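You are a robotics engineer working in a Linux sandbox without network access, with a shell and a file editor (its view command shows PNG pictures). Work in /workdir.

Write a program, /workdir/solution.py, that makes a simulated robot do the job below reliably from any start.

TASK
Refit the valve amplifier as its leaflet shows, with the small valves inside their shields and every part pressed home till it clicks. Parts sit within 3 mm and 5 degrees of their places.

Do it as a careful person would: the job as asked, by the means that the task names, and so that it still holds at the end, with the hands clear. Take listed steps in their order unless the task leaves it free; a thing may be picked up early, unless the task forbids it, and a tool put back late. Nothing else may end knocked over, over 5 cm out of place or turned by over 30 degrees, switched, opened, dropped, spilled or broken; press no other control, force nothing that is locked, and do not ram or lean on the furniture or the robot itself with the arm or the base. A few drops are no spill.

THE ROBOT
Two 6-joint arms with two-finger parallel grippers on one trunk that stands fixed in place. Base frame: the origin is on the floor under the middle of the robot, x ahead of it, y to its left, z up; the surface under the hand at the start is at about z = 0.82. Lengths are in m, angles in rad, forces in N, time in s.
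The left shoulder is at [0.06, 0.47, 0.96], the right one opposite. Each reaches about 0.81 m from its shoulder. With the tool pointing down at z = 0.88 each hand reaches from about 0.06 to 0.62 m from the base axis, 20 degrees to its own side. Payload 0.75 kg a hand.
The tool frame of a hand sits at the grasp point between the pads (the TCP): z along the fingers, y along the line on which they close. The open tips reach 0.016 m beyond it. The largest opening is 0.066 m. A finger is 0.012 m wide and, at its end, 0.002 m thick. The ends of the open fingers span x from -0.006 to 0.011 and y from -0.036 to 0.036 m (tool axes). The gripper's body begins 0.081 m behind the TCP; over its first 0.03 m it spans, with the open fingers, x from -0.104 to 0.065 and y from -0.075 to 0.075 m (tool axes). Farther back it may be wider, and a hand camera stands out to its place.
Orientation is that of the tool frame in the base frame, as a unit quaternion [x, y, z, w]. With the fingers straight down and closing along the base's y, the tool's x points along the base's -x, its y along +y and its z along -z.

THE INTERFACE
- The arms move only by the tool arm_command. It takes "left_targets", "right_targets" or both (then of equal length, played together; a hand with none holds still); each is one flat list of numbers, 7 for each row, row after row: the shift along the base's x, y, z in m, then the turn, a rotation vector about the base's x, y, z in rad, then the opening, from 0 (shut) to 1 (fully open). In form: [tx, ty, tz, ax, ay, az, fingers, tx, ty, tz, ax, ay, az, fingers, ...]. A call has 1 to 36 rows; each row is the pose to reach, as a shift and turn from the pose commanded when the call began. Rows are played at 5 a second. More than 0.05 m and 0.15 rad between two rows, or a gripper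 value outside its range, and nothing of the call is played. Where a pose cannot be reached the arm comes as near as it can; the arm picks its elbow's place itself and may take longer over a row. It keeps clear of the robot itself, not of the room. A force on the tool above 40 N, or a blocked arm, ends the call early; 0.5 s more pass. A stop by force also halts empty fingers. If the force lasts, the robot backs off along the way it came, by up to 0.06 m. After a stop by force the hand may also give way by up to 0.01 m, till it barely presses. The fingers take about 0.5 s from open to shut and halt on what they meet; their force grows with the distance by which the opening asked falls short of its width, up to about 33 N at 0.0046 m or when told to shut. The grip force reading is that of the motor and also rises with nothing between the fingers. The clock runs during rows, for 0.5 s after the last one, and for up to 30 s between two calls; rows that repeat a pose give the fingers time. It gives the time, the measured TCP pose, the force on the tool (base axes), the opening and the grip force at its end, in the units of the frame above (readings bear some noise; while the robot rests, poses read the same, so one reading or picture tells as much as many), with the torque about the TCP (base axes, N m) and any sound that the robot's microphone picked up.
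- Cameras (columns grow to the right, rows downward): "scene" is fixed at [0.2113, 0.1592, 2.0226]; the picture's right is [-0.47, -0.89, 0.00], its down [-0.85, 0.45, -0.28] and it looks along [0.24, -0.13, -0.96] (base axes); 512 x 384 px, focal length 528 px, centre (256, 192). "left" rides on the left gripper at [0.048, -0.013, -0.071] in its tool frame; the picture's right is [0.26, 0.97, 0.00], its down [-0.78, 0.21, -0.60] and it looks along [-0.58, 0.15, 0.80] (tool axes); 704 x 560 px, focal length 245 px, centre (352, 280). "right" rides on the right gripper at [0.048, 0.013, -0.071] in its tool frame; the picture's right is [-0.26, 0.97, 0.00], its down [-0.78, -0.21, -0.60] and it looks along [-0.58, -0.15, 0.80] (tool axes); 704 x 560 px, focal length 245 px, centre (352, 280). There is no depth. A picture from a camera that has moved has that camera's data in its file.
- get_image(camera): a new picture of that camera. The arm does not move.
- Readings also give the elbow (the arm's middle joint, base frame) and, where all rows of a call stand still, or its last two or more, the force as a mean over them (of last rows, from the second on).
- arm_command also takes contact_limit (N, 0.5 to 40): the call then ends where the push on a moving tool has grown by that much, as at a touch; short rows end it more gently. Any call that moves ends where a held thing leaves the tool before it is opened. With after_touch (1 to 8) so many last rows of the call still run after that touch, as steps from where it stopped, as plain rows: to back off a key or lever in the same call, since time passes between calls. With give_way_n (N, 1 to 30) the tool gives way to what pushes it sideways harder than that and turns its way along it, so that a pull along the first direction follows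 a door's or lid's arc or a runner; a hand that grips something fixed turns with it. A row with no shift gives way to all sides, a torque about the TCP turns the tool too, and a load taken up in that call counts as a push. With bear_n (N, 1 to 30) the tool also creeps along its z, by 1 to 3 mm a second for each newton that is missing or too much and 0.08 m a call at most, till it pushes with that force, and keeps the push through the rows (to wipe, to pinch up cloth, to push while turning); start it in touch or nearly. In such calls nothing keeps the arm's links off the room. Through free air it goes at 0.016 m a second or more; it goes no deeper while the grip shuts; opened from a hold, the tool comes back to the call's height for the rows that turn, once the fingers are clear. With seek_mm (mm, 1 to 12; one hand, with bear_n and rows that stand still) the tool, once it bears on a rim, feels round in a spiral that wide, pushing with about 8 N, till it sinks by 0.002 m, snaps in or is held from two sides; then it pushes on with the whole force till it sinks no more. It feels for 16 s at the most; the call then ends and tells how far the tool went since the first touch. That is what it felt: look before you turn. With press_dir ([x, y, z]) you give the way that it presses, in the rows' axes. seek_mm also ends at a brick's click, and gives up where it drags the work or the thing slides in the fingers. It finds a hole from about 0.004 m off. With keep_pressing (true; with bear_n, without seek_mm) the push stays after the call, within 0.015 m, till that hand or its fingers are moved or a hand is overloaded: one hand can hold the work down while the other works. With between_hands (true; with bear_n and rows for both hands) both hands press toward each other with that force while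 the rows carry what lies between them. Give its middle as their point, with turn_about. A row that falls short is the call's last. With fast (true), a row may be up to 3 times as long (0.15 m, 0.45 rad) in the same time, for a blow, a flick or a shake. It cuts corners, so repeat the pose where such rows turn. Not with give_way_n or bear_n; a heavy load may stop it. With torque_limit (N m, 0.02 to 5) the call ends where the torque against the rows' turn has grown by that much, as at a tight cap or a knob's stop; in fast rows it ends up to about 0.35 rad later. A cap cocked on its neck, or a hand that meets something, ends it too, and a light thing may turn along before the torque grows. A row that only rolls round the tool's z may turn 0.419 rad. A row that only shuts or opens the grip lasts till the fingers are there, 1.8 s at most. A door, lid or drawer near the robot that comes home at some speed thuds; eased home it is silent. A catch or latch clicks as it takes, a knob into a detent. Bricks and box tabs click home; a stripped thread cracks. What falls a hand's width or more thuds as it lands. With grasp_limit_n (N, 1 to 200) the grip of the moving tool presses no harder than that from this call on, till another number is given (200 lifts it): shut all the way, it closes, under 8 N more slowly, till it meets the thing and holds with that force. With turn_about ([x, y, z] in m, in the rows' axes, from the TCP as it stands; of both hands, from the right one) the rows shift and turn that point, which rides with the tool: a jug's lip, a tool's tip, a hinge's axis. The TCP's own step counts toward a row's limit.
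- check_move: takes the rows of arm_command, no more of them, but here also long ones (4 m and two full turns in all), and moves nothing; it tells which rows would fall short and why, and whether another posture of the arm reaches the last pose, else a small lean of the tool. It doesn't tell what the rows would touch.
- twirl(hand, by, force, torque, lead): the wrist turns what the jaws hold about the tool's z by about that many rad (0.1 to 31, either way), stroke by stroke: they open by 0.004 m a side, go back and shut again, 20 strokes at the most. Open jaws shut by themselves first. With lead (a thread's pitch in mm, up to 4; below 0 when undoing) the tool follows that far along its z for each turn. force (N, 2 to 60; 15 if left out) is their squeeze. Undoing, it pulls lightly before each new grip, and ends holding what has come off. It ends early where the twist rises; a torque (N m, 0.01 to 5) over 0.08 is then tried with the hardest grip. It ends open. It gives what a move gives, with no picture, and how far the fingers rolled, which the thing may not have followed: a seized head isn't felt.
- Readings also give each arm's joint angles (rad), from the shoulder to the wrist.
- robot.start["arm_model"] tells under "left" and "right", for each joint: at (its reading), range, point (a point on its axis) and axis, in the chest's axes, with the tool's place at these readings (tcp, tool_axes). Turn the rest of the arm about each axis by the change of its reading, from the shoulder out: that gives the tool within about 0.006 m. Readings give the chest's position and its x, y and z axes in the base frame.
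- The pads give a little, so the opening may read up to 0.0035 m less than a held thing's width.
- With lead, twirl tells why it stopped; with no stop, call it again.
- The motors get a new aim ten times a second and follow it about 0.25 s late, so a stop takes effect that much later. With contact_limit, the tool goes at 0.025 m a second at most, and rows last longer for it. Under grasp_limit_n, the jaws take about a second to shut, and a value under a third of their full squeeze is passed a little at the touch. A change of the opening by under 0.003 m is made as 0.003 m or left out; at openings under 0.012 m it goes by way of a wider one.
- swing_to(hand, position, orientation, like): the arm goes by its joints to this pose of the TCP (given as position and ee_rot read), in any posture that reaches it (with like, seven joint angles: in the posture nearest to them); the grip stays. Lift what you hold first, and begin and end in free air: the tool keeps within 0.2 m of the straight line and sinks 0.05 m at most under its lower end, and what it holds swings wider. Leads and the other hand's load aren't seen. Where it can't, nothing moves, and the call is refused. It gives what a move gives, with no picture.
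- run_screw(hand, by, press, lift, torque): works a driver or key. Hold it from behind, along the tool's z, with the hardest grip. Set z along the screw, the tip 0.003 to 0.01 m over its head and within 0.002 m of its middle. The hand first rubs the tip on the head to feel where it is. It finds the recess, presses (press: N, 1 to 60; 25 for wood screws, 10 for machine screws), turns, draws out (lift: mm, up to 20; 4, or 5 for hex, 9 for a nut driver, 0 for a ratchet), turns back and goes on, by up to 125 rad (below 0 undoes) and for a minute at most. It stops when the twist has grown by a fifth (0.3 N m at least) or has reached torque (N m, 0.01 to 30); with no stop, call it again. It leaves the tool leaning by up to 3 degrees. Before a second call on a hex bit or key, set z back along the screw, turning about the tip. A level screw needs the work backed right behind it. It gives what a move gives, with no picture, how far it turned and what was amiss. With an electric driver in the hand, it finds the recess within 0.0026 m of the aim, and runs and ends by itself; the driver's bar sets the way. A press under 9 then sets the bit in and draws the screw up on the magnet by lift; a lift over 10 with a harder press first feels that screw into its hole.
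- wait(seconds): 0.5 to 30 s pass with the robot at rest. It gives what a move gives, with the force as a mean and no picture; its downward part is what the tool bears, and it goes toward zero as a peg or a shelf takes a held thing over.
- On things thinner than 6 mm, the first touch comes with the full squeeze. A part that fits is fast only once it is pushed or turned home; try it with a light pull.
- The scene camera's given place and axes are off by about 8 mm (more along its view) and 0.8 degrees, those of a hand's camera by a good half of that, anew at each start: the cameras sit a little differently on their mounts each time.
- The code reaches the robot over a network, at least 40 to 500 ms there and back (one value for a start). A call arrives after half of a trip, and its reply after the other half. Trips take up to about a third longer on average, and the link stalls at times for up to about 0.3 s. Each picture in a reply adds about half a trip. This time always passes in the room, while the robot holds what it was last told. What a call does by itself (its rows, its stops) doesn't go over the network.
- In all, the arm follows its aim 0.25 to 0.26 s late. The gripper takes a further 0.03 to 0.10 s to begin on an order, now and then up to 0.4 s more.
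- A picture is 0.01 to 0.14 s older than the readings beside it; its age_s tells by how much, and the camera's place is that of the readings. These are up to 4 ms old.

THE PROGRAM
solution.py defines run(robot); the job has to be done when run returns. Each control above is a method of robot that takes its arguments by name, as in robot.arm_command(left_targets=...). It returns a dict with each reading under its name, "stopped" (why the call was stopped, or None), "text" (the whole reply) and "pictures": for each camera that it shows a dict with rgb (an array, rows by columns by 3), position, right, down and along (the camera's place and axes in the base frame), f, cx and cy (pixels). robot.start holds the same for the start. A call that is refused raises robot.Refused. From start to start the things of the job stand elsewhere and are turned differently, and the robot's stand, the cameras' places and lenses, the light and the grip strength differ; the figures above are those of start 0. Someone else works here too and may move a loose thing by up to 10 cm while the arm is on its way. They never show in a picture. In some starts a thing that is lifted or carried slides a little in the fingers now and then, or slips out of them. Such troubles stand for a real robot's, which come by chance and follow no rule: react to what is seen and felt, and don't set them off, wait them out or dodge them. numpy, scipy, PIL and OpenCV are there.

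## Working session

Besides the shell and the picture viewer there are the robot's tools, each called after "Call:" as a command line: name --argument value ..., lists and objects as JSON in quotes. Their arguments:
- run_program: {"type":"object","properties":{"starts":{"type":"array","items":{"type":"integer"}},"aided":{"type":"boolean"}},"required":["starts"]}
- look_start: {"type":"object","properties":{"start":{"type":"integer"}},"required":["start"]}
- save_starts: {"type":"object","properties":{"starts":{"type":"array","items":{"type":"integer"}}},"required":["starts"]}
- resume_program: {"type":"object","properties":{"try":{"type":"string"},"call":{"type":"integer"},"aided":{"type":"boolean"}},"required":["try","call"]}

Start 0 reads:
clock: 0.0
left_position: [0.3291, 0.7157, 1.0825]
left_ee_rot: [-0.002, 1.0, -0.009, -0.011]
left_force: [0.3, 0.3, 0.4]
left_wrist_torque: [-0.01, 0.0, 0.0]
left_grip_width: 0.066
left_gripper_force: 0.0
left_joint angles: [-0.74, 0.037, 0.0, 1.452, -0.002, 1.681, -0.737]
left_elbow: [0.1122, 0.5179, 1.2581]
right_position: [0.3321, -0.1172, 1.0502]
right_ee_rot: [-0.003, 1.0, -0.01, -0.007]
right_force: [0.6, 0.0, -0.1]
right_wrist_torque: [0.03, -0.01, 0.03]
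right_grip_width: 0.066
right_gripper_force: 0.1
right_joint angles: [0.915, 0.321, 0.0, 1.169, 0.0, 1.676, 0.908]
right_elbow: [0.1521, -0.3499, 1.2258]
chest position: [0.0002, -0.0001, 0.96]
chest axes: [[1.0, 0.0, 0.0], [0.0, 1.0, 0.0], [0.0, 0.0, 1.0]]
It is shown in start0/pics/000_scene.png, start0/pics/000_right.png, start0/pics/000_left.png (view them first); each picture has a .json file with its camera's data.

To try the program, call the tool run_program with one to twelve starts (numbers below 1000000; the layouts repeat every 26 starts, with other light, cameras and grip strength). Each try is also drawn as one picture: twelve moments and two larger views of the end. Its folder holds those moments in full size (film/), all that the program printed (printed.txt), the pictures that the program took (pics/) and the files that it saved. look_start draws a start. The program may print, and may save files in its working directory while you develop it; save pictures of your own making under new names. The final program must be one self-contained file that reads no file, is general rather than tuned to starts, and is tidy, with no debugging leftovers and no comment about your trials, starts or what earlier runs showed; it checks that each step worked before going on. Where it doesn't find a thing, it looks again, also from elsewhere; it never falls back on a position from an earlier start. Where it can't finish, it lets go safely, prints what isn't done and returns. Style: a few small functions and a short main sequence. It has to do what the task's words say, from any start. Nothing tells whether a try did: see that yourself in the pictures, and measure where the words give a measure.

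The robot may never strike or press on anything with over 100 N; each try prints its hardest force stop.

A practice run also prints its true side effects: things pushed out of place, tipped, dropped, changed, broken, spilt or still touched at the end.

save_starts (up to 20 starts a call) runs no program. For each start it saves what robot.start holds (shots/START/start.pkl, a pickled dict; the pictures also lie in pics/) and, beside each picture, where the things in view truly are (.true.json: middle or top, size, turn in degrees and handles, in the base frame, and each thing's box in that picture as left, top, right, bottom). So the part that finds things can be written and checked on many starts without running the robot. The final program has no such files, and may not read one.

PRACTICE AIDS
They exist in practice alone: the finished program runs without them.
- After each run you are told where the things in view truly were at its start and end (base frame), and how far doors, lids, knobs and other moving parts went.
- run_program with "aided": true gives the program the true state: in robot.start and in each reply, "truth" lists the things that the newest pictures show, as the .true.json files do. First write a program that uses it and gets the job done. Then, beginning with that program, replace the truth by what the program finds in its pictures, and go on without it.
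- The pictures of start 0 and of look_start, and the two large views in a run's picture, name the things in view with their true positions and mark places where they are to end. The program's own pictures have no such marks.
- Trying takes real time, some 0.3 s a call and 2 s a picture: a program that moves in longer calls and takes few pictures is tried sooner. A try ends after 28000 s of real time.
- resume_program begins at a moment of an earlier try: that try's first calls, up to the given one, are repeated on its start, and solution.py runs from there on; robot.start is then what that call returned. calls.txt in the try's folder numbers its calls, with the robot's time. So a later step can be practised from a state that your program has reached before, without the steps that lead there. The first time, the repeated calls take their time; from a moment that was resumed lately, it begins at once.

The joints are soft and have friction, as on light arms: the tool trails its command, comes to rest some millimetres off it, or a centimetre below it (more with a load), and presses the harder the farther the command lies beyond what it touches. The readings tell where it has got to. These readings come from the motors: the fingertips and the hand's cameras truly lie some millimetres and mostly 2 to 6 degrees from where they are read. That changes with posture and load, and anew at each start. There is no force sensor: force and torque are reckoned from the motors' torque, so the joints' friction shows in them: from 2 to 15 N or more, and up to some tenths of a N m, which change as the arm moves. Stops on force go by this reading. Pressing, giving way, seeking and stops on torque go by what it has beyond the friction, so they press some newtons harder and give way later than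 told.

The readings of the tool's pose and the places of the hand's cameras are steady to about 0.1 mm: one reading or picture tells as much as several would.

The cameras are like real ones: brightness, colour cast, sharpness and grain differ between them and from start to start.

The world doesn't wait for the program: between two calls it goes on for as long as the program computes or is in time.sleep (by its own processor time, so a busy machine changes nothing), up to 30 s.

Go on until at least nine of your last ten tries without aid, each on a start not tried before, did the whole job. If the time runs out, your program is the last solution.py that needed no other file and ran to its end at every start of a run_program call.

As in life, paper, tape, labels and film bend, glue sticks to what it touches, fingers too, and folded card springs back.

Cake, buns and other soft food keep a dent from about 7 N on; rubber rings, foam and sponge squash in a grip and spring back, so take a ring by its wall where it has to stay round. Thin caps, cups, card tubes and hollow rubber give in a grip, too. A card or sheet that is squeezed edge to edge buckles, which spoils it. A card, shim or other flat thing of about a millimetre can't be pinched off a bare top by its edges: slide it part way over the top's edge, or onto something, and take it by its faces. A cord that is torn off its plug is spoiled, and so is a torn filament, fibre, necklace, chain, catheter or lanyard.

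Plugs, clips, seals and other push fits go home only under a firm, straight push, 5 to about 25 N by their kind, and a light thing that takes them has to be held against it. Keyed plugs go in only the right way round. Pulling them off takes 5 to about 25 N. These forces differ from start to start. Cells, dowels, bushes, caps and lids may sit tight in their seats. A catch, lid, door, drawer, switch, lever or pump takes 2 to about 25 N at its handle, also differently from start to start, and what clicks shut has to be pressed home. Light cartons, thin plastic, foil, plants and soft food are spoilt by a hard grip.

```bash
cd /workdir; ls -laR . | head -50; cat start0/pics/*.json; nproc; free -g
```

```text
.:
total 16
drwxr-xr-x  4 agent agent 4096 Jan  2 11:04 .
drwxr-xr-x 22 root  root  4096 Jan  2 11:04 ..
drwxr-xr-x  2 agent agent 4096 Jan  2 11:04 pics
drwxr-xr-x  3 agent agent 4096 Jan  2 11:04 start0

./pics:
total 8
drwxr-xr-x 2 agent agent 4096 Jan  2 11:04 .
drwxr-xr-x 4 agent agent 4096 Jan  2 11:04 ..

./start0:
total 12
drwxr-xr-x 3 agent agent 4096 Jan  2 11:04 .
drwxr-xr-x 4 agent agent 4096 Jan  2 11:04 ..
drwxr-xr-x 2 agent agent 4096 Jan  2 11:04 pics

./start0/pics:
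total 1468
drwxr-xr-x 2 agent agent   4096 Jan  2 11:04 .
drwxr-xr-x 3 agent agent   4096 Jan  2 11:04 ..
-rw-r--r-- 1 agent agent    197 Jan  1  1970 000_left.json
-rw-r--r-- 1 agent agent 574306 Jan  1  1970 000_left.png
-rw-r--r-- 1 agent agent    200 Jan  1  1970 000_right.json
-rw-r--r-- 1 agent agent 581669 Jan  1  1970 000_right.png
-rw-r--r-- 1 agent agent    199 Jan  1  1970 000_scene.json
-rw-r--r-- 1 agent agent 316225 Jan  1  1970 000_scene.png
{"position": [0.2832, 0.7044, 1.1549], "right": [-0.2597, 0.9656, -0.0121], "down": [0.7862, 0.2187, 0.578], "along": [0.5608, 0.1407, -0.816], "f": 244.8, "cx": 352.0, "cy": 280.0, "age_s": 0.041}{"position": [0.2844, -0.1039, 1.1208], "right": [0.2511, 0.9677, -0.0217], "down": [0.7839, -0.1902, 0.591], "along": [0.5677, -0.1654, -0.8065], "f": 244.8, "cx": 352.0, "cy": 280.0, "age_s": 0.023}{"position": [0.2113, 0.1592, 2.0226], "right": [-0.4652, -0.8852, 0.0], "down": [-0.8508, 0.4472, -0.2761], "along": [0.2444, -0.1285, -0.9611], "f": 527.5, "cx": 256.0, "cy": 192.0, "age_s": 0.031}2
               total        used        free      shared  buff/cache   available
Mem:               3           0           3           0           0           3
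Swap:              0           0           0
```

View /workdir/start0/pics/000_scene.png

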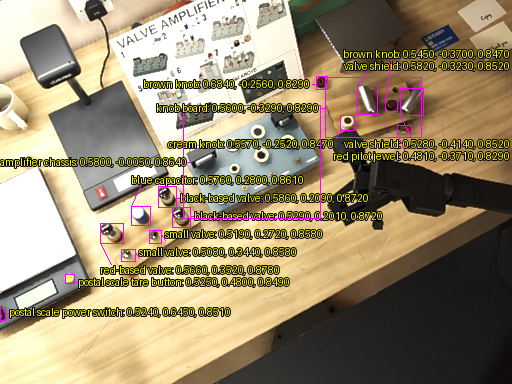

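View /workdir/start0/pics/000_right.png

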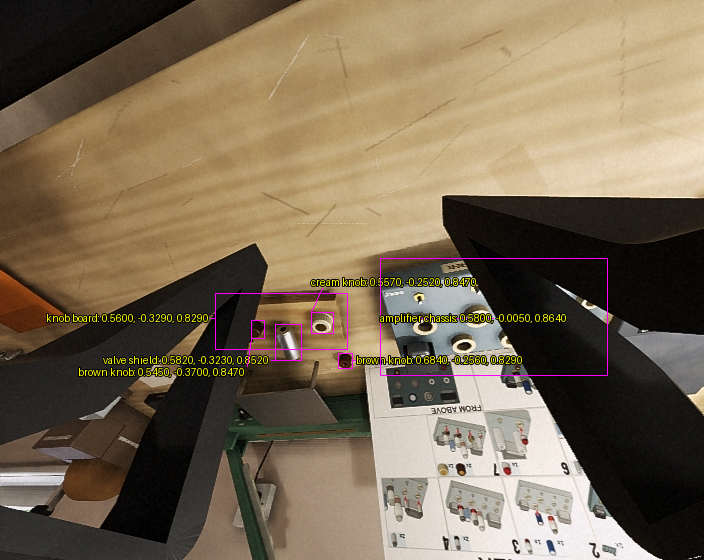

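View /workdir/start0/pics/000_left.png

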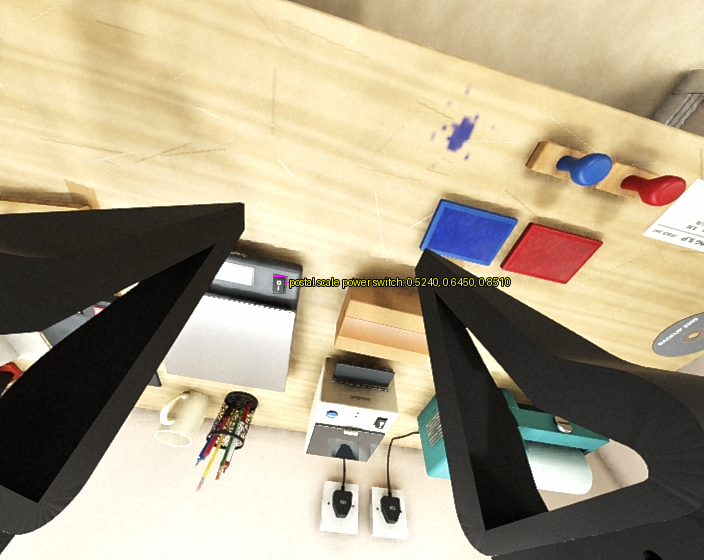

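Call:
save_starts --starts '[0,1,2,3,4,5,6,7,8,9,10,11,12,13,14,15,16,17,18,19]'

```text
shots/0: start.pkl, pics/000_scene.true.json, pics/000_right.true.json, pics/000_left.true.json
shots/1: start.pkl, pics/000_scene.true.json, pics/000_right.true.json, pics/000_left.true.json
shots/2: start.pkl, pics/000_scene.true.json, pics/000_right.true.json, pics/000_left.true.json
shots/3: start.pkl, pics/000_scene.true.json, pics/000_right.true.json, pics/000_left.true.json
shots/4: start.pkl, pics/000_scene.true.json, pics/000_right.true.json, pics/000_left.true.json
shots/5: start.pkl, pics/000_scene.true.json, pics/000_right.true.json, pics/000_left.true.json
shots/6: start.pkl, pics/000_scene.true.json, pics/000_right.true.json, pics/000_left.true.json
shots/7: start.pkl, pics/000_scene.true.json, pics/000_right.true.json, pics/000_left.true.json
shots/8: start.pkl, pics/000_scene.true.json, pics/000_right.true.json, pics/000_left.true.json
shots/9: start.pkl, pics/000_scene.true.json, pics/000_right.true.json, pics/000_left.true.json
shots/10: start.pkl, pics/000_scene.true.json, pics/000_right.true.json, pics/000_left.true.json
shots/11: start.pkl, pics/000_scene.true.json, pics/000_right.true.json, pics/000_left.true.json
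shots/12: start.pkl, pics/000_scene.true.json, pics/000_right.true.json, pics/000_left.true.json
shots/13: start.pkl, pics/000_scene.true.json, pics/000_right.true.json, pics/000_left.true.json
shots/14: start.pkl, pics/000_scene.true.json, pics/000_right.true.json, pics/000_left.true.json
shots/15: start.pkl, pics/000_scene.true.json, pics/000_right.true.json, pics/000_left.true.json
shots/16: start.pkl, pics/000_scene.true.json, pics/000_right.true.json, pics/000_left.true.json
shots/17: start.pkl, pics/000_scene.true.json, pics/000_right.true.json, pics/000_left.true.json
shots/18: start.pkl, pics/000_scene.true.json, pics/000_right.true.json, pics/000_left.true.json
shots/19: start.pkl, pics/000_scene.true.json, pics/000_right.true.json, pics/000_left.true.json
```

Call:
save_starts --starts '[20,21,22,23,24,25,26,27,52]'

```text
shots/20: start.pkl, pics/000_scene.true.json, pics/000_right.true.json, pics/000_left.true.json
shots/21: start.pkl, pics/000_scene.true.json, pics/000_right.true.json, pics/000_left.true.json
shots/22: start.pkl, pics/000_scene.true.json, pics/000_right.true.json, pics/000_left.true.json
shots/23: start.pkl, pics/000_scene.true.json, pics/000_right.true.json, pics/000_left.true.json
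shots/24: start.pkl, pics/000_scene.true.json, pics/000_right.true.json, pics/000_left.true.json
shots/25: start.pkl, pics/000_scene.true.json, pics/000_right.true.json, pics/000_left.true.json
shots/26: start.pkl, pics/000_scene.true.json, pics/000_right.true.json, pics/000_left.true.json
shots/27: start.pkl, pics/000_scene.true.json, pics/000_right.true.json, pics/000_left.true.json
shots/52: start.pkl, pics/000_scene.true.json, pics/000_right.true.json, pics/000_left.true.json
```

```bash
cd /workdir; cat shots/0/pics/000_scene.true.json; echo; ls shots/0/pics; python -c "
import pickle
s=pickle.load(open('shots/0/start.pkl','rb'))
for k,v in s.items():
    if k=='pictures':
        for c,p in v.items(): print(c,{a:(b if a!='rgb' else b.shape) for a,b in p.items()})
    else: print(k,':',v)
"; python -V; pip list 2>/dev/null
```

```text
{"time_s": 0.0, "things": [{"name": "red-based valve", "centre": [0.566, 0.352, 0.878], "size": [0.038, 0.038, 0.099], "yaw": -82.0, "tilt": 0, "foot_top_z": [0.829, 0.928], "box": [100, 223, 123, 243]}, {"name": "blue capacitor", "centre": [0.576, 0.28, 0.861], "size": [0.031, 0.031, 0.065], "yaw": -82.0, "tilt": 0, "foot_top_z": [0.829, 0.894], "box": [131, 206, 150, 225]}, {"name": "black-based valve", "centre": [0.586, 0.209, 0.872], "size": [0.032, 0.032, 0.086], "yaw": -82.0, "tilt": 0, "foot_top_z": [0.829, 0.915], "box": [158, 186, 176, 207]}, {"name": "black-based valve", "centre": [0.529, 0.201, 0.872], "size": [0.032, 0.032, 0.086], "yaw": -82.0, "tilt": 0, "foot_top_z": [0.829, 0.915], "box": [172, 207, 190, 227]}, {"name": "small valve", "centre": [0.508, 0.344, 0.858], "size": [0.021, 0.021, 0.054], "yaw": -82.0, "tilt": 0, "foot_top_z": [0.831, 0.885], "box": [121, 249, 135, 261]}, {"name": "small valve", "centre": [0.519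, 0.272, 0.858], "size": [0.021, 0.021, 0.054], "yaw": -82.0, "tilt": 0, "foot_top_z": [0.831, 0.885], "box": [149, 230, 161, 243]}, {"name": "valve shield", "centre": [0.582, -0.323, 0.852], "size": [0.028, 0.028, 0.065], "yaw": 79.0, "tilt": 90, "foot_top_z": [0.838, 0.866], "box": [357, 85, 377, 114]}, {"name": "valve shield", "centre": [0.528, -0.414, 0.852], "size": [0.028, 0.028, 0.065], "yaw": 26.0, "tilt": 90, "foot_top_z": [0.838, 0.866], "box": [400, 88, 423, 115]}, {"name": "red pilot jewel", "centre": [0.481, -0.371, 0.829], "size": [0.019, 0.019, 0.031], "yaw": -123.0, "tilt": 90, "foot_top_z": [0.82, 0.839], "box": [397, 125, 411, 133]}, {"name": "cream knob", "centre": [0.557, -0.252, 0.847], "size": [0.031, 0.031, 0.018], "yaw": -113.0, "tilt": 0, "foot_top_z": [0.838, 0.856], "box": [340, 115, 354, 130]}, {"name": "brown knob", "centre": [0.684, -0.256, 0.829], "size": [0.024, 0.024, 0.018], "yaw": 67.0, "tilt": 180, "foot_top_z": [0.82, 0.838], "box": [316, 76, 327, 89]}, {"name": "brown knob", "centre": [0.545, -0.37, 0.847], "size": [0.024, 0.024, 0.018], "yaw": 157.0, "tilt": 0, "foot_top_z": [0.838, 0.856], "box": [385, 99, 397, 111]}, {"name": "postal scale power switch", "centre": [0.524, 0.645, 0.851], "handles": [[0.524, 0.645, 0.855]], "moves": "turns", "axis": [0.0, 1.0, 0.0], "pivot": [0.525, 0.645, 0.848], "now": -10.0, "shut_open": [-10.0, 10.0], "box": [0, 307, 5, 320]}, {"name": "amplifier chassis", "centre": [0.58, -0.005, 0.864], "size": [0.28, 0.16, 0.088], "yaw": -90.0, "tilt": 0, "foot_top_z": [0.82, 0.908], "box": [183, 105, 320, 218]}, {"name": "knob board", "centre": [0.56, -0.329, 0.829], "size": [0.205, 0.11, 0.018], "yaw": -99.0, "tilt": 0, "foot_top_z": [0.82, 0.838], "box": [325, 77, 421, 137]}, {"name": "postal scale tare button",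 "centre": [0.525, 0.48, 0.849], "handles": [[0.525, 0.48, 0.853]], "moves": "slides", "axis": [0.0, 0.0, -1.0], "now": -0.0, "shut_open": [0.0, 0.003], "box": [65, 274, 74, 283]}]}
000_left.json
000_left.png
000_left.true.json
000_right.json
000_right.png
000_right.true.json
000_scene.json
000_scene.png
000_scene.true.json
stopped : None
text : clock: 0.0
left_position: [0.3291, 0.7157, 1.0825]
left_ee_rot: [-0.002, 1.0, -0.009, -0.011]
left_force: [0.3, 0.3, 0.4]
left_wrist_torque: [-0.01, 0.0, 0.0]
left_grip_width: 0.066
left_gripper_force: 0.0
left_joint angles: [-0.74, 0.037, 0.0, 1.452, -0.002, 1.681, -0.737]
left_elbow: [0.1122, 0.5179, 1.2581]
right_position: [0.3321, -0.1172, 1.0502]
right_ee_rot: [-0.003, 1.0, -0.01, -0.007]
right_force: [0.6, 0.0, -0.1]
right_wrist_torque: [0.03, -0.01, 0.03]
right_grip_width: 0.066
right_gripper_force: 0.1
right_joint angles: [0.915, 0.321, 0.0, 1.169, 0.0, 1.676, 0.908]
right_elbow: [0.1521, -0.3499, 1.2258]
chest position: [0.0002, -0.0001, 0.96]
chest axes: [[1.0, 0.0, 0.0], [0.0, 1.0, 0.0], [0.0, 0.0, 1.0]]
clock : 0.0
left_position : [0.3291, 0.7157, 1.0825]
left_ee_rot : [-0.002, 1.0, -0.009, -0.011]
left_force : [0.3, 0.3, 0.4]
left_wrist_torque : [-0.01, 0.0, 0.0]
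left_grip_width : 0.066
left_gripper_force : 0.0
left_joint angles : [-0.74, 0.037, 0.0, 1.452, -0.002, 1.681, -0.737]
left_elbow : [0.1122, 0.5179, 1.2581]
right_position : [0.3321, -0.1172, 1.0502]
right_ee_rot : [-0.003, 1.0, -0.01, -0.007]
right_force : [0.6, 0.0, -0.1]
right_wrist_torque : [0.03, -0.01, 0.03]
right_grip_width : 0.066
right_gripper_force : 0.1
right_joint angles : [0.915, 0.321, 0.0, 1.169, 0.0, 1.676, 0.908]
right_elbow : [0.1521, -0.3499, 1.2258]
chest position : [0.0002, -0.0001, 0.96]
chest axes : [[1.0, 0.0, 0.0], [0.0, 1.0, 0.0], [0.0, 0.0, 1.0]]
scene {'position': array([0.2113, 0.1592, 2.0226]), 'right': array([-0.4652, -0.8852,  0.    ]), 'down': array([-0.8508,  0.4472, -0.2761]), 'along': array([ 0.2444, -0.1285, -0.9611]), 'f': 527.5, 'cx': 256.0, 'cy': 192.0, 'age_s': 0.031, 'rgb': (384, 512, 3)}
right {'position': array([ 0.2844, -0.1039,  1.1208]), 'right': array([ 0.2511,  0.9677, -0.0217]), 'down': array([ 0.7839, -0.1902,  0.591 ]), 'along': array([ 0.5677, -0.1654, -0.8065]), 'f': 244.8, 'cx': 352.0, 'cy': 280.0, 'age_s': 0.023, 'rgb': (560, 704, 3)}
left {'position': array([0.2832, 0.7044, 1.1549]), 'right': array([-0.2597,  0.9656, -0.0121]), 'down': array([0.7862, 0.2187, 0.578 ]), 'along': array([ 0.5608,  0.1407, -0.816 ]), 'f': 244.8, 'cx': 352.0, 'cy': 280.0, 'age_s': 0.041, 'rgb': (560, 704, 3)}
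arm_model : {'left': {'at': [-0.7395, 0.03683, 0.0, 1.45194, -0.00157, 1.68023, -0.7367], 'range': [[-3.05433, 3.05433], [-1.81514, 1.22173], [0.0, 0.0], [0.03491, 3.10669], [-3.05433, 3.05433], [-1.8326, 2.19911], [-3.05433, 3.05433]], 'point': [[0.06, 0.47, -0.048], [0.06, 0.47, 0.0], [0.06, 0.47, 0.0], [0.1121, 0.5176, 0.2976], [0.2594, 0.6519, 0.314], [0.333, 0.7191, 0.3222], [0.3308, 0.7172, 0.2175]], 'axis': [[0.0, 0.0, -1.0], [-0.6739, 0.7388, 0.0], [0.0, 0.0, 0.0], [-0.6739, 0.7388, 0.0], [-0.7363, -0.6716, -0.0819], [-0.674, 0.7387, 0.0015], [0.0213, 0.0174, 0.9996]], 'slides': [False, False, False, False, False, False, False], 'tcp': [0.3289, 0.7156, 0.1225], 'tool_axes': [[-0.9998, -0.0036, 0.0205], [-0.0039, 0.9998, -0.0173], [-0.0205, -0.0174, -0.9996]]}, 'right': {'at': [0.9142, 0.32062, 0.0, 1.17007, -0.00052, 1.67499, 0.90827], 'range': [[-3.05433, 3.05433], [-1.81514, 1.22173], [0.0, 0.0], [0.03491, 3.10669], [-3.05433, 3.05433], [-1.8326, 2.19911], [-3.05433, 3.05433]], 'point': [[0.06, -0.47, -0.0481], [0.06, -0.47, 0.0], [0.06, -0.47, 0.0], [0.1522, -0.3504, 0.266], [0.2739, -0.1925, 0.282], [0.3348, -0.1135, 0.29], [0.3333, -0.1155, 0.1853]], 'axis': [[0.0, 0.0, 1.0], [-0.792, 0.6105, 0.0], [0.0, 0.0, 0.0], [-0.792, 0.6105, 0.0], [0.6085, 0.7895, 0.0801], [-0.792, 0.6105, -0.0006], [-0.0141, -0.0193, -0.9997]], 'slides': [False, False, False, False, False, False, False], 'tcp': [0.332, -0.1174, 0.0903], 'tool_axes': [[-0.9999, -0.0049, 0.0134], [-0.0051, 0.9998, -0.0192], [-0.0133, -0.0193, -0.9997]]}}
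Python 3.13.15
```

```bash
cd /workdir; mkdir -p v; cat > mont.py <<'E'
import sys,cv2,numpy as np
def mont(ims,cols,out):
    h=max(i.shape[0] for i in ims);w=max(i.shape[1] for i in ims)
    rows=(len(ims)+cols-1)//cols
    M=np.zeros((rows*h,cols*w,3),np.uint8)
    for k,i in enumerate(ims):
        M[k//cols*h:k//cols*h+i.shape[0],k%cols*w:k%cols*w+i.shape[1]]=i
    cv2.imwrite(out,M)
if __name__=='__main__':
    mont([cv2.imread(f) for f in sys.argv[3:]],int(sys.argv[2]),sys.argv[1])
E
python mont.py v/a.png 3 shots/{0,1,2,3,4,5,6,7,8}/pics/000_scene.png;python mont.py v/b.png 3 shots/{9,10,11,12,13,14,15,16,17}/pics/000_scene.png;python mont.py v/c.png 3 shots/{18,19,20,21,22,23,24,25,26}/pics/000_scene.png
```

```text
(no output)
```

View /workdir/v/a.png

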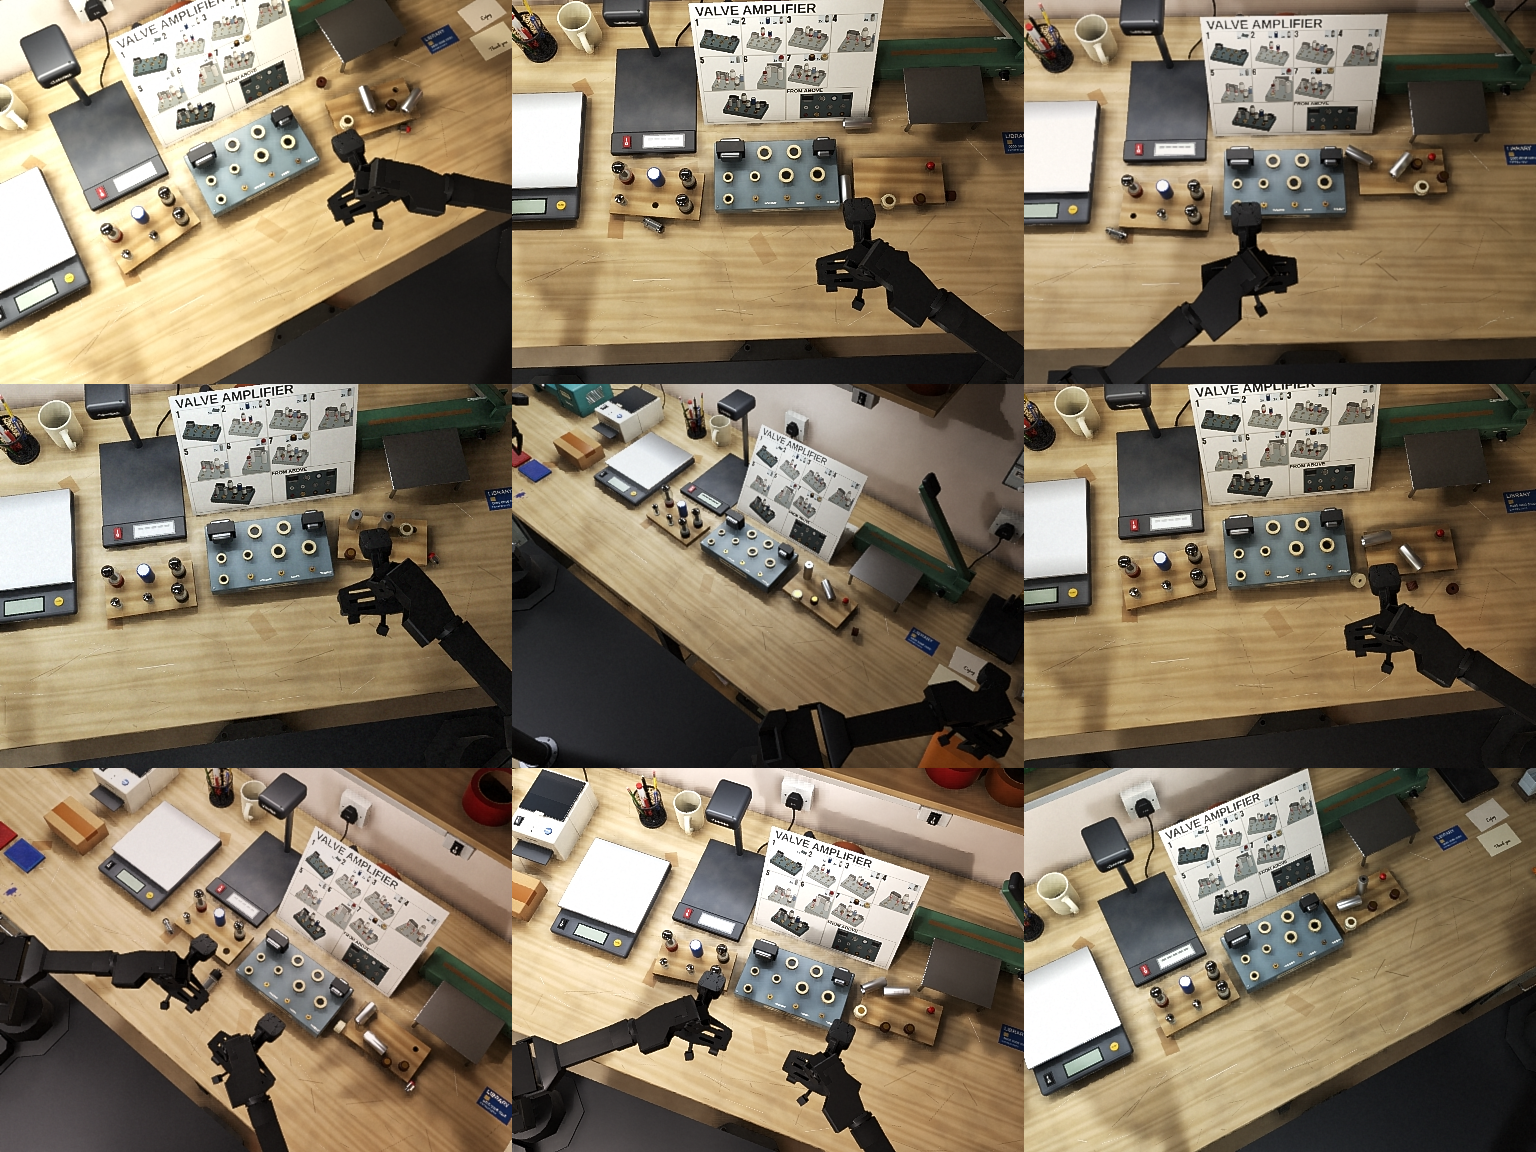

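View /workdir/v/b.png

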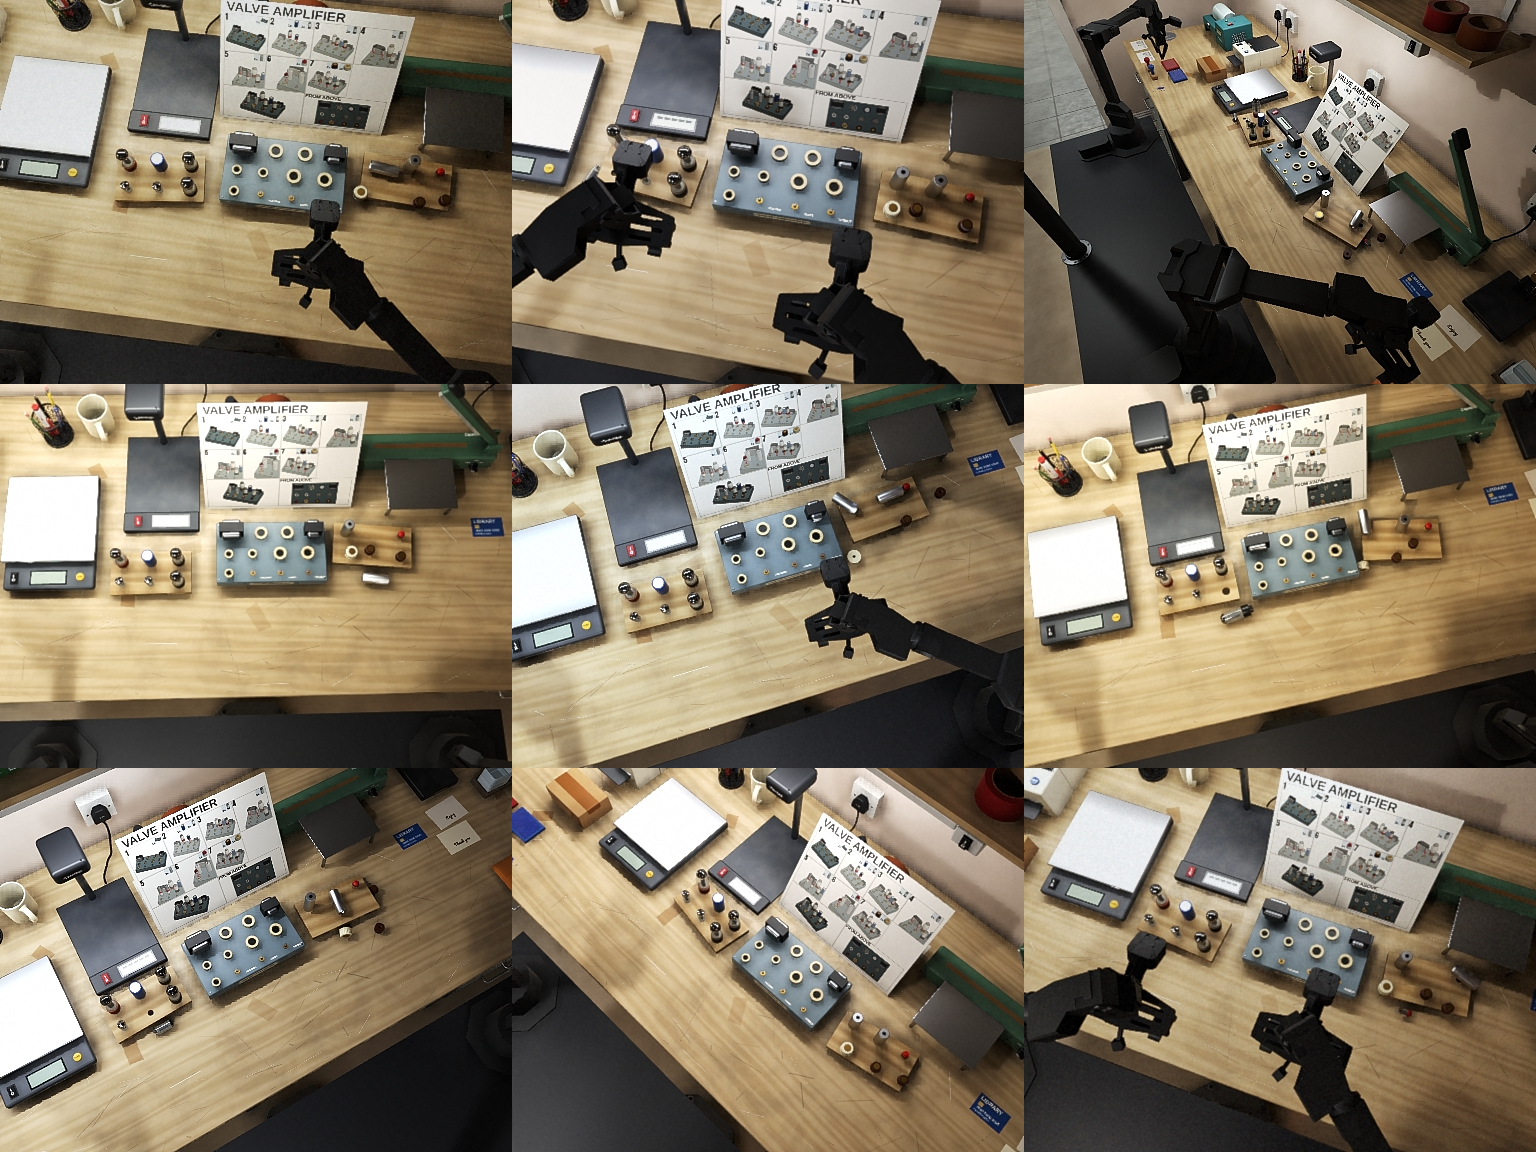

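View /workdir/v/c.png

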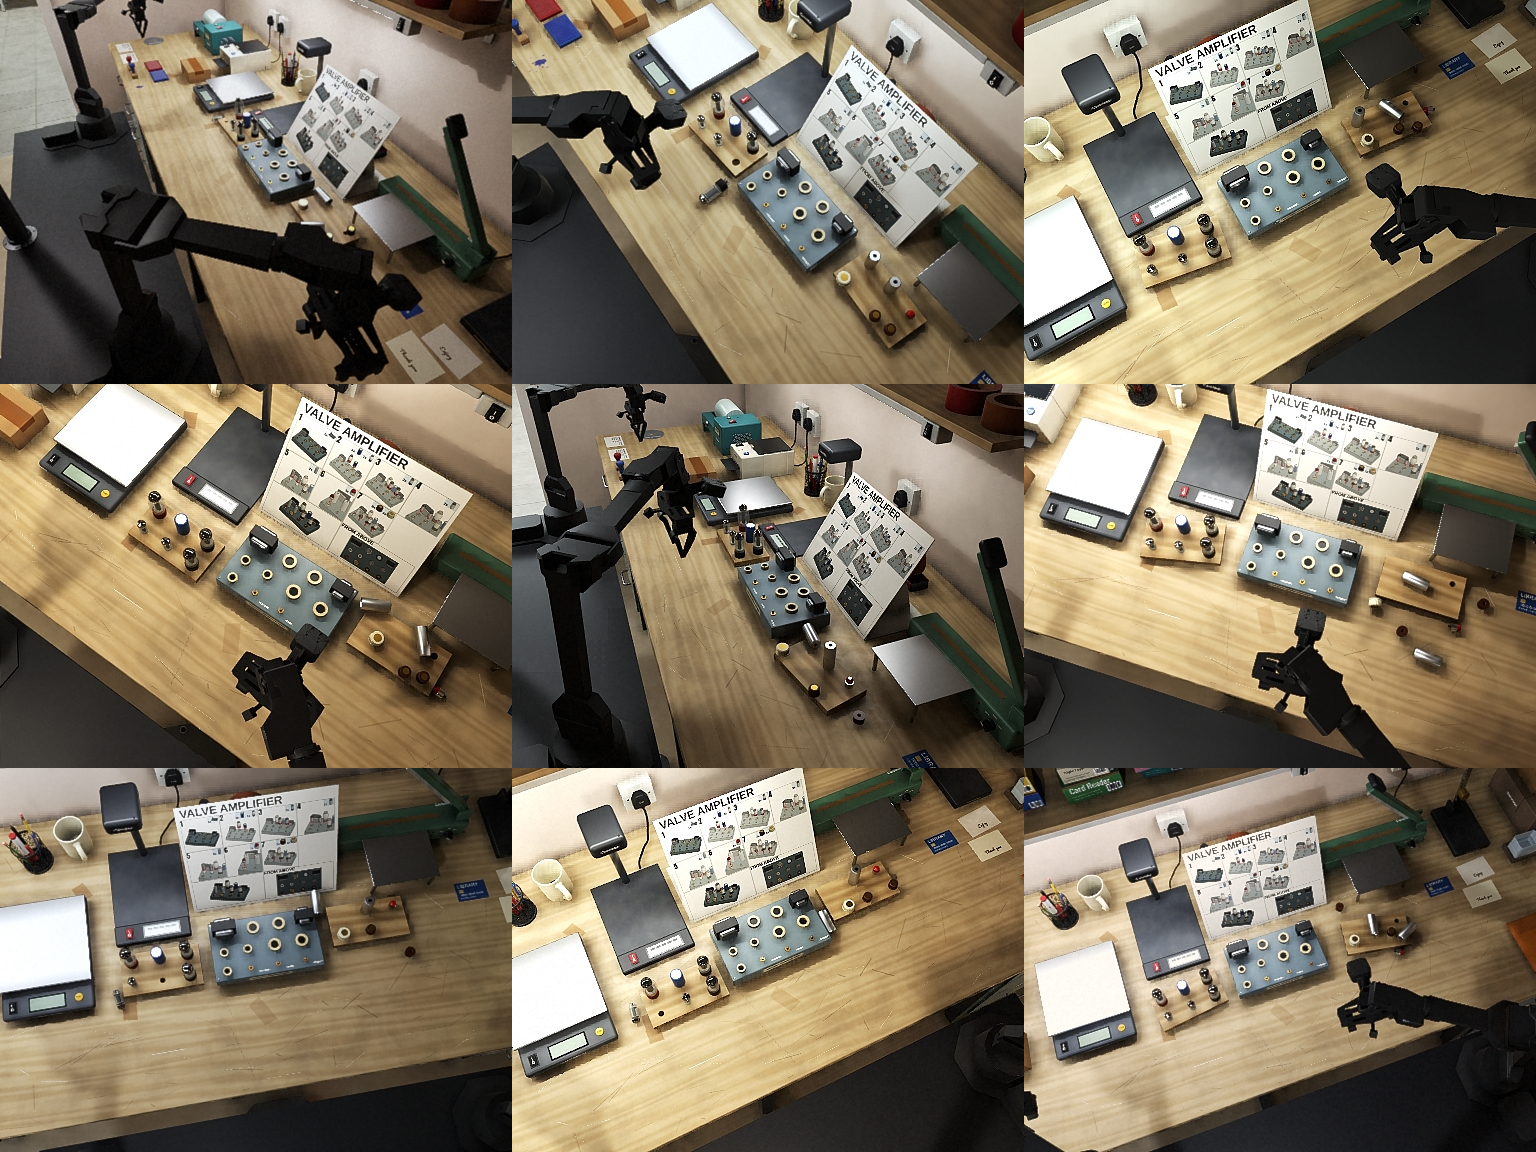

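```bash
cd /workdir; cat > lst.py <<'E'
import json,glob,sys
for s in list(range(28)):
    T={}
    for c in ['scene','left','right']:
        for t in json.load(open(f'shots/{s}/pics/000_{c}.true.json'))['things']:
            if 'size' in t: T[(t['name'],tuple(t['centre']))]=t
    o=[]
    for (n,c),t in sorted(T.items()):
        if n in('red-based valve','blue capacitor','black-based valve') and t['tilt']==0 and n!='red-based valve': continue
        if n=='small valve' and t['tilt']==0: continue
        o.append(f"{''.join(w[:2] for w in n.split())}({c[0]*1000:.0f},{c[1]*1000:.0f},{c[2]*1000:.0f} y{t['yaw']:.0f} t{t['tilt']})")
    print(s,' '.join(o))
E
python lst.py
```

```text
0 amch(580,-5,864 y-90 t0) brkn(545,-370,847 y157 t0) brkn(684,-256,829 y67 t180) crkn(557,-252,847 y-113 t0) knbo(560,-329,829 y-99 t0) repije(481,-371,829 y-123 t90) reva(566,352,878 y-82 t0) vash(528,-414,852 y26 t90) vash(582,-323,852 y79 t90)
1 amch(580,-5,864 y-90 t0) brkn(513,-326,847 y-96 t0) brkn(522,-403,832 y178 t90) crkn(510,-256,847 y-27 t0) knbo(562,-285,829 y-91 t0) repije(590,-358,846 y-91 t0) reva(587,336,878 y-97 t0) smva(476,276,830 y-120 t90) vash(545,-162,834 y91 t90) vash(707,-203,834 y180 t90)
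2 amch(580,95,864 y-90 t0) brkn(588,-279,847 y-64 t0) brkn(621,-221,847 y-8 t0) crkn(562,-226,847 y63 t0) paen(350,-710,827 y-88 t0) pa(310,-950,845 y-100 t0) repije(636,-257,846 y-90 t0) reva(569,441,878 y-94 t0) smva(473,483,830 y-111 t90) thca(580,-610,820 y-90 t0) vash(616,-180,852 y-132 t90) vash(643,-85,852 y145 t89)
3 amch(580,-105,864 y-90 t0) brkn(552,-369,847 y-102 t0) brkn(552,-292,847 y69 t0) crkn(592,-430,847 y-12 t0) knbo(581,-375,829 y-102 t0) posc(650,460,843 y-90 t0) repije(520,-486,829 y28 t90) reva(559,248,878 y-89 t0) vash(609,-381,870 y-102 t0) vash(624,-311,870 y-102 t0)
4 brkn(550,-424,832 y-159 t90) brkn(557,-275,847 y-94 t0) crkn(540,-225,847 y-156 t0) paen(350,-810,827 y-88 t0) repije(610,-351,846 y-94 t0) reva(573,349,878 y-93 t0) thca(580,-710,820 y-90 t0) thca(665,-730,820 y-85 t0) vash(608,-291,852 y-148 t90) vash(620,-207,870 y-94 t0)
5 amch(580,-5,864 y-90 t0) brkn(450,-376,829 y-28 t180) brkn(466,-285,832 y100 t89) crkn(493,-161,837 y70 t140) knbo(550,-293,829 y-90 t0) repije(579,-365,846 y-90 t0) reva(564,346,878 y-83 t0) vash(529,-288,852 y90 t90) vash(582,-216,852 y-169 t90)
6 amch(580,-5,864 y-90 t0) blva(441,173,835 y-88 t92) brkn(558,-318,847 y80 t0) brkn(578,-357,847 y-90 t0) crkn(561,-172,835 y-179 t86) knbo(607,-285,829 y-90 t0) repije(550,-398,829 y-94 t90) reva(594,342,878 y-90 t0) smva(492,379,830 y157 t90) vabo(565,270,829 y-90 t0) vash(580,-267,852 y-1 t90) vash(626,-205,852 y-95 t90)
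7 amch(580,-5,864 y-90 t0) brkn(554,-259,847 y-33 t0) brkn(571,-318,847 y-58 t0) crkn(572,-188,847 y64 t0) knbo(607,-285,829 y-90 t0) repije(636,-357,846 y-90 t0) reva(570,342,878 y-83 t0) vabo(550,267,829 y-83 t0) vash(650,-200,852 y-138 t90) vash(652,-259,852 y19 t89)
8 brkn(558,-268,847 y-88 t0) brkn(561,-340,847 y-88 t0) crkn(542,-190,847 y70 t0) paen(350,-810,827 y-88 t0) pa(310,-1050,845 y-100 t0) repije(619,-337,846 y-88 t0) reva(578,333,878 y-88 t0) thca(580,-710,820 y-90 t0) vash(593,-213,852 y90 t90) vash(616,-265,870 y-88 t0)
9 amch(580,-55,864 y-90 t0) brkn(552,-368,847 y55 t0) brkn(564,-426,847 y119 t0) crkn(558,-233,847 y-60 t0) knbo(602,-338,829 y-93 t0) repije(628,-411,846 y-93 t0) reva(562,304,878 y-84 t0) vash(620,-283,852 y-115 t90) vash(631,-339,870 y-93 t0)
10 amch(580,-5,864 y-90 t0) brkn(543,-361,847 y-94 t0) brkn(560,-264,847 y134 t0) crkn(554,-217,847 y-94 t0) repije(601,-365,846 y-94 t0) reva(600,344,878 y-97 t0) smva(529,398,830 y105 t90) vabo(563,276,829 y-97 t0) vash(606,-293,870 y-94 t0) vash(612,-222,870 y-94 t0)
11 brkn(532,-409,829 y-105 t180) brkn(667,-410,829 y81 t180) crkn(530,-249,847 y151 t0) paen(350,-810,827 y-88 t0) pa(310,-1050,845 y-100 t0) repije(616,-403,829 y98 t90) reva(595,364,878 y-99 t0) smva(506,410,830 y156 t90) thca(580,-710,820 y-90 t0) vash(576,-211,870 y-66 t0) vash(625,-325,852 y-169 t90)
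12 brkn(565,-391,847 y-95 t0) brkn(584,-312,847 y-169 t0) crkn(578,-263,847 y4 t0) paen(350,-860,827 y-88 t0) repije(623,-396,846 y-95 t0) reva(564,326,878 y-89 t0) thca(580,-760,820 y-90 t0) vash(510,-322,834 y173 t90) vash(635,-253,870 y-95 t0)
13 amch(580,-105,864 y-90 t0) brkn(554,-426,847 y135 t0) brkn(603,-540,829 y111 t180) crkn(506,-275,829 y168 t180) knbo(602,-386,829 y-86 t0) repije(636,-456,846 y-86 t0) reva(566,262,878 y-92 t0) vash(628,-408,852 y-173 t90) vash(638,-296,852 y125 t89)
14 blva(472,82,835 y-172 t92) brkn(526,-352,847 y102 t0) brkn(555,-406,847 y-89 t0) crkn(525,-262,835 y86 t89) paen(350,-910,827 y-88 t0) repije(591,-456,846 y-101 t0) reva(594,242,878 y-90 t0) thca(580,-810,820 y-90 t0) vash(604,-386,870 y-101 t0) vash(637,-295,852 y-114 t90)
15 brkn(454,-349,829 y-97 t180) brkn(556,-399,832 y4 t89) crkn(485,-262,835 y64 t89) paen(350,-810,827 y-88 t0) repije(588,-357,846 y-93 t0) reva(596,355,878 y-88 t0) smva(494,268,830 y-90 t90) thca(580,-710,820 y-90 t0) vash(566,-286,852 y-168 t90) vash(596,-214,870 y-93 t0)
16 brkn(540,-319,847 y43 t0) brkn(559,-387,847 y-112 t0) crkn(526,-239,847 y154 t0) paen(350,-810,827 y-88 t0) repije(611,-353,846 y-80 t0) reva(601,340,878 y-100 t0) thca(580,-710,820 y-90 t0) vash(587,-212,870 y-80 t0) vash(599,-282,870 y-80 t0)
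17 amch(580,-105,864 y-90 t0) brkn(552,-455,847 y-146 t0) brkn(568,-399,847 y-86 t0) crkn(551,-307,847 y50 t0) repije(514,-368,830 y-179 t90) reva(572,270,878 y-95 t0) vabo(537,201,829 y-95 t0) vash(620,-323,870 y-86 t0) vash(636,-476,852 y-122 t90)
18 brkn(649,-361,847 y-144 t0) crkn(578,-213,847 y-90 t0) paen(350,-810,827 y-88 t0) pa(310,-1050,845 y-100 t0) plca(650,-590,820 y-90 t0) reva(595,343,878 y-88 t0) smva(516,386,830 y-5 t90) thca(580,-710,820 y-90 t0) thca(665,-730,820 y-85 t0) vash(556,-307,852 y-118 t89) vash(649,-209,852 y-179 t91)
19 blva(448,214,835 y94 t92) brkn(558,-267,847 y113 t0) brkn(565,-309,847 y-94 t0) crkn(559,-159,847 y51 t0) paen(350,-760,827 y-88 t0) pa(310,-1000,845 y-100 t0) repije(622,-313,846 y-94 t0) reva(591,394,878 y-87 t0) thca(580,-660,820 y-90 t0) thca(665,-680,820 y-85 t0) vash(627,-241,870 y-94 t0) vash(632,-169,870 y-94 t0)
20 amch(580,-5,864 y-90 t0) brkn(542,-375,847 y-159 t0) brkn(561,-331,847 y108 t0) crkn(573,-245,847 y-95 t0) posc(650,560,843 y-90 t0) repije(573,-438,829 y67 t90) reva(595,349,878 y-100 t0) vash(615,-343,852 y30 t90) vash(631,-250,870 y-95 t0)
21 amch(580,-5,864 y-90 t0) brkn(566,-319,847 y100 t0) brkn(578,-357,847 y-90 t0) crkn(594,-233,847 y-70 t0) knbo(607,-285,829 y-90 t0) repije(575,-405,829 y87 t90) reva(564,347,878 y-91 t0) vash(644,-319,852 y124 t89) vash(657,-192,852 y27 t90)
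22 amch(580,-105,864 y-90 t0) brkn(521,-451,847 y42 t0) brkn(585,-539,829 y-8 t180) crkn(504,-309,847 y-24 t0) knbo(558,-395,829 y-77 t0) posc(650,460,843 y-90 t0) repije(603,-458,846 y-77 t0) reva(595,267,878 y-90 t0) vash(585,-294,852 y177 t90) vash(587,-388,870 y-77 t0)
23 amch(580,-55,864 y-90 t0) brkn(484,-340,829 y-14 t180) brkn(610,-516,829 y-107 t180) crkn(531,-262,835 y98 t86) posc(650,510,843 y-90 t0) repije(532,-460,829 y-177 t90) reva(563,323,878 y-79 t0) vash(441,-411,834 y173 t90) vash(612,-340,852 y108 t90)
24 brkn(504,-375,829 y-76 t180) brkn(578,-285,847 y-90 t0) crkn(578,-213,847 y-90 t0) paen(350,-810,827 y-88 t0) repije(636,-357,846 y-90 t0) reva(594,342,878 y-90 t0) smva(507,388,830 y103 t90) thca(580,-710,820 y-90 t0) vash(636,-285,870 y-90 t0) vash(679,-162,834 y87 t90)
25 brkn(573,-395,847 y136 t0) brkn(577,-478,847 y-5 t0) crkn(571,-336,847 y-150 t0) paen(350,-910,827 y-88 t0) repije(636,-457,846 y-90 t0) reva(566,229,878 y-90 t0) smva(541,290,830 y173 t90) thca(580,-810,820 y-90 t0) vash(556,-263,834 y89 t90) vash(636,-385,870 y-90 t0)
26 amch(580,-5,864 y-90 t0) brkn(545,-370,847 y157 t0) brkn(684,-256,829 y67 t180) crkn(557,-252,847 y-113 t0) posc(650,560,843 y-90 t0) repije(481,-371,829 y-123 t90) reva(566,352,878 y-82 t0) vash(528,-414,852 y26 t90) vash(582,-323,852 y79 t90)
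27 amch(580,-5,864 y-90 t0) brkn(513,-326,847 y-96 t0) brkn(522,-403,832 y178 t90) crkn(510,-256,847 y-27 t0) knbo(562,-286,829 y-91 t0) repije(589,-358,846 y-91 t0) reva(587,336,878 y-97 t0) smva(476,276,830 y-120 t90) vabo(550,268,829 y-97 t0) vash(545,-162,834 y91 t90) vash(707,-204,834 y180 t90)
```

```bash
cd /workdir; cat > solution.py <<'E'
import numpy as np, os, sys, pickle, time
from scipy.spatial.transform import Rotation as Rot
DOWN=np.array([[-1.,0,0],[0,1,0],[0,0,-1]])
def run(robot):
    print(os.getcwd(), os.listdir('.'), os.path.exists('/workdir/mont.py'), sys.version)
    print([a for a in dir(robot) if not a.startswith('__')])
    print(robot.start.keys())
    print(robot.start.get('truth'))
    def go(h,p,R):
        r=robot.swing_to(hand=h,position=list(p),orientation=list(Rot.from_matrix(R).as_quat()))
        print(r['text']); print(r.keys())
        return r
    def pitch(a): return Rot.from_rotvec([0,-np.radians(a),0]).as_matrix()@DOWN
    for p,a in [((0.55,-0.05,1.08),20),((0.62,-0.08,1.06),25),((0.68,-0.12,1.08),35),((0.68,-0.02,1.08),35),((0.68,0.05,1.08),35),((0.66,-0.1,0.99),25),((0.66,0.02,0.99),25),((0.55,-0.02,0.98),0)]:
        try:
            go('right',p,pitch(a))
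            r=robot.get_image(camera='right')
            print(r.keys(), r['text'])
        except robot.Refused as e: print('refused',e)
    r=robot.arm_command(right_targets=[-0.02,0,0.02,0,0,0,1])
    print(r.keys(), r['text'], r['pictures'].keys())
E
```

```text
(no output)
```

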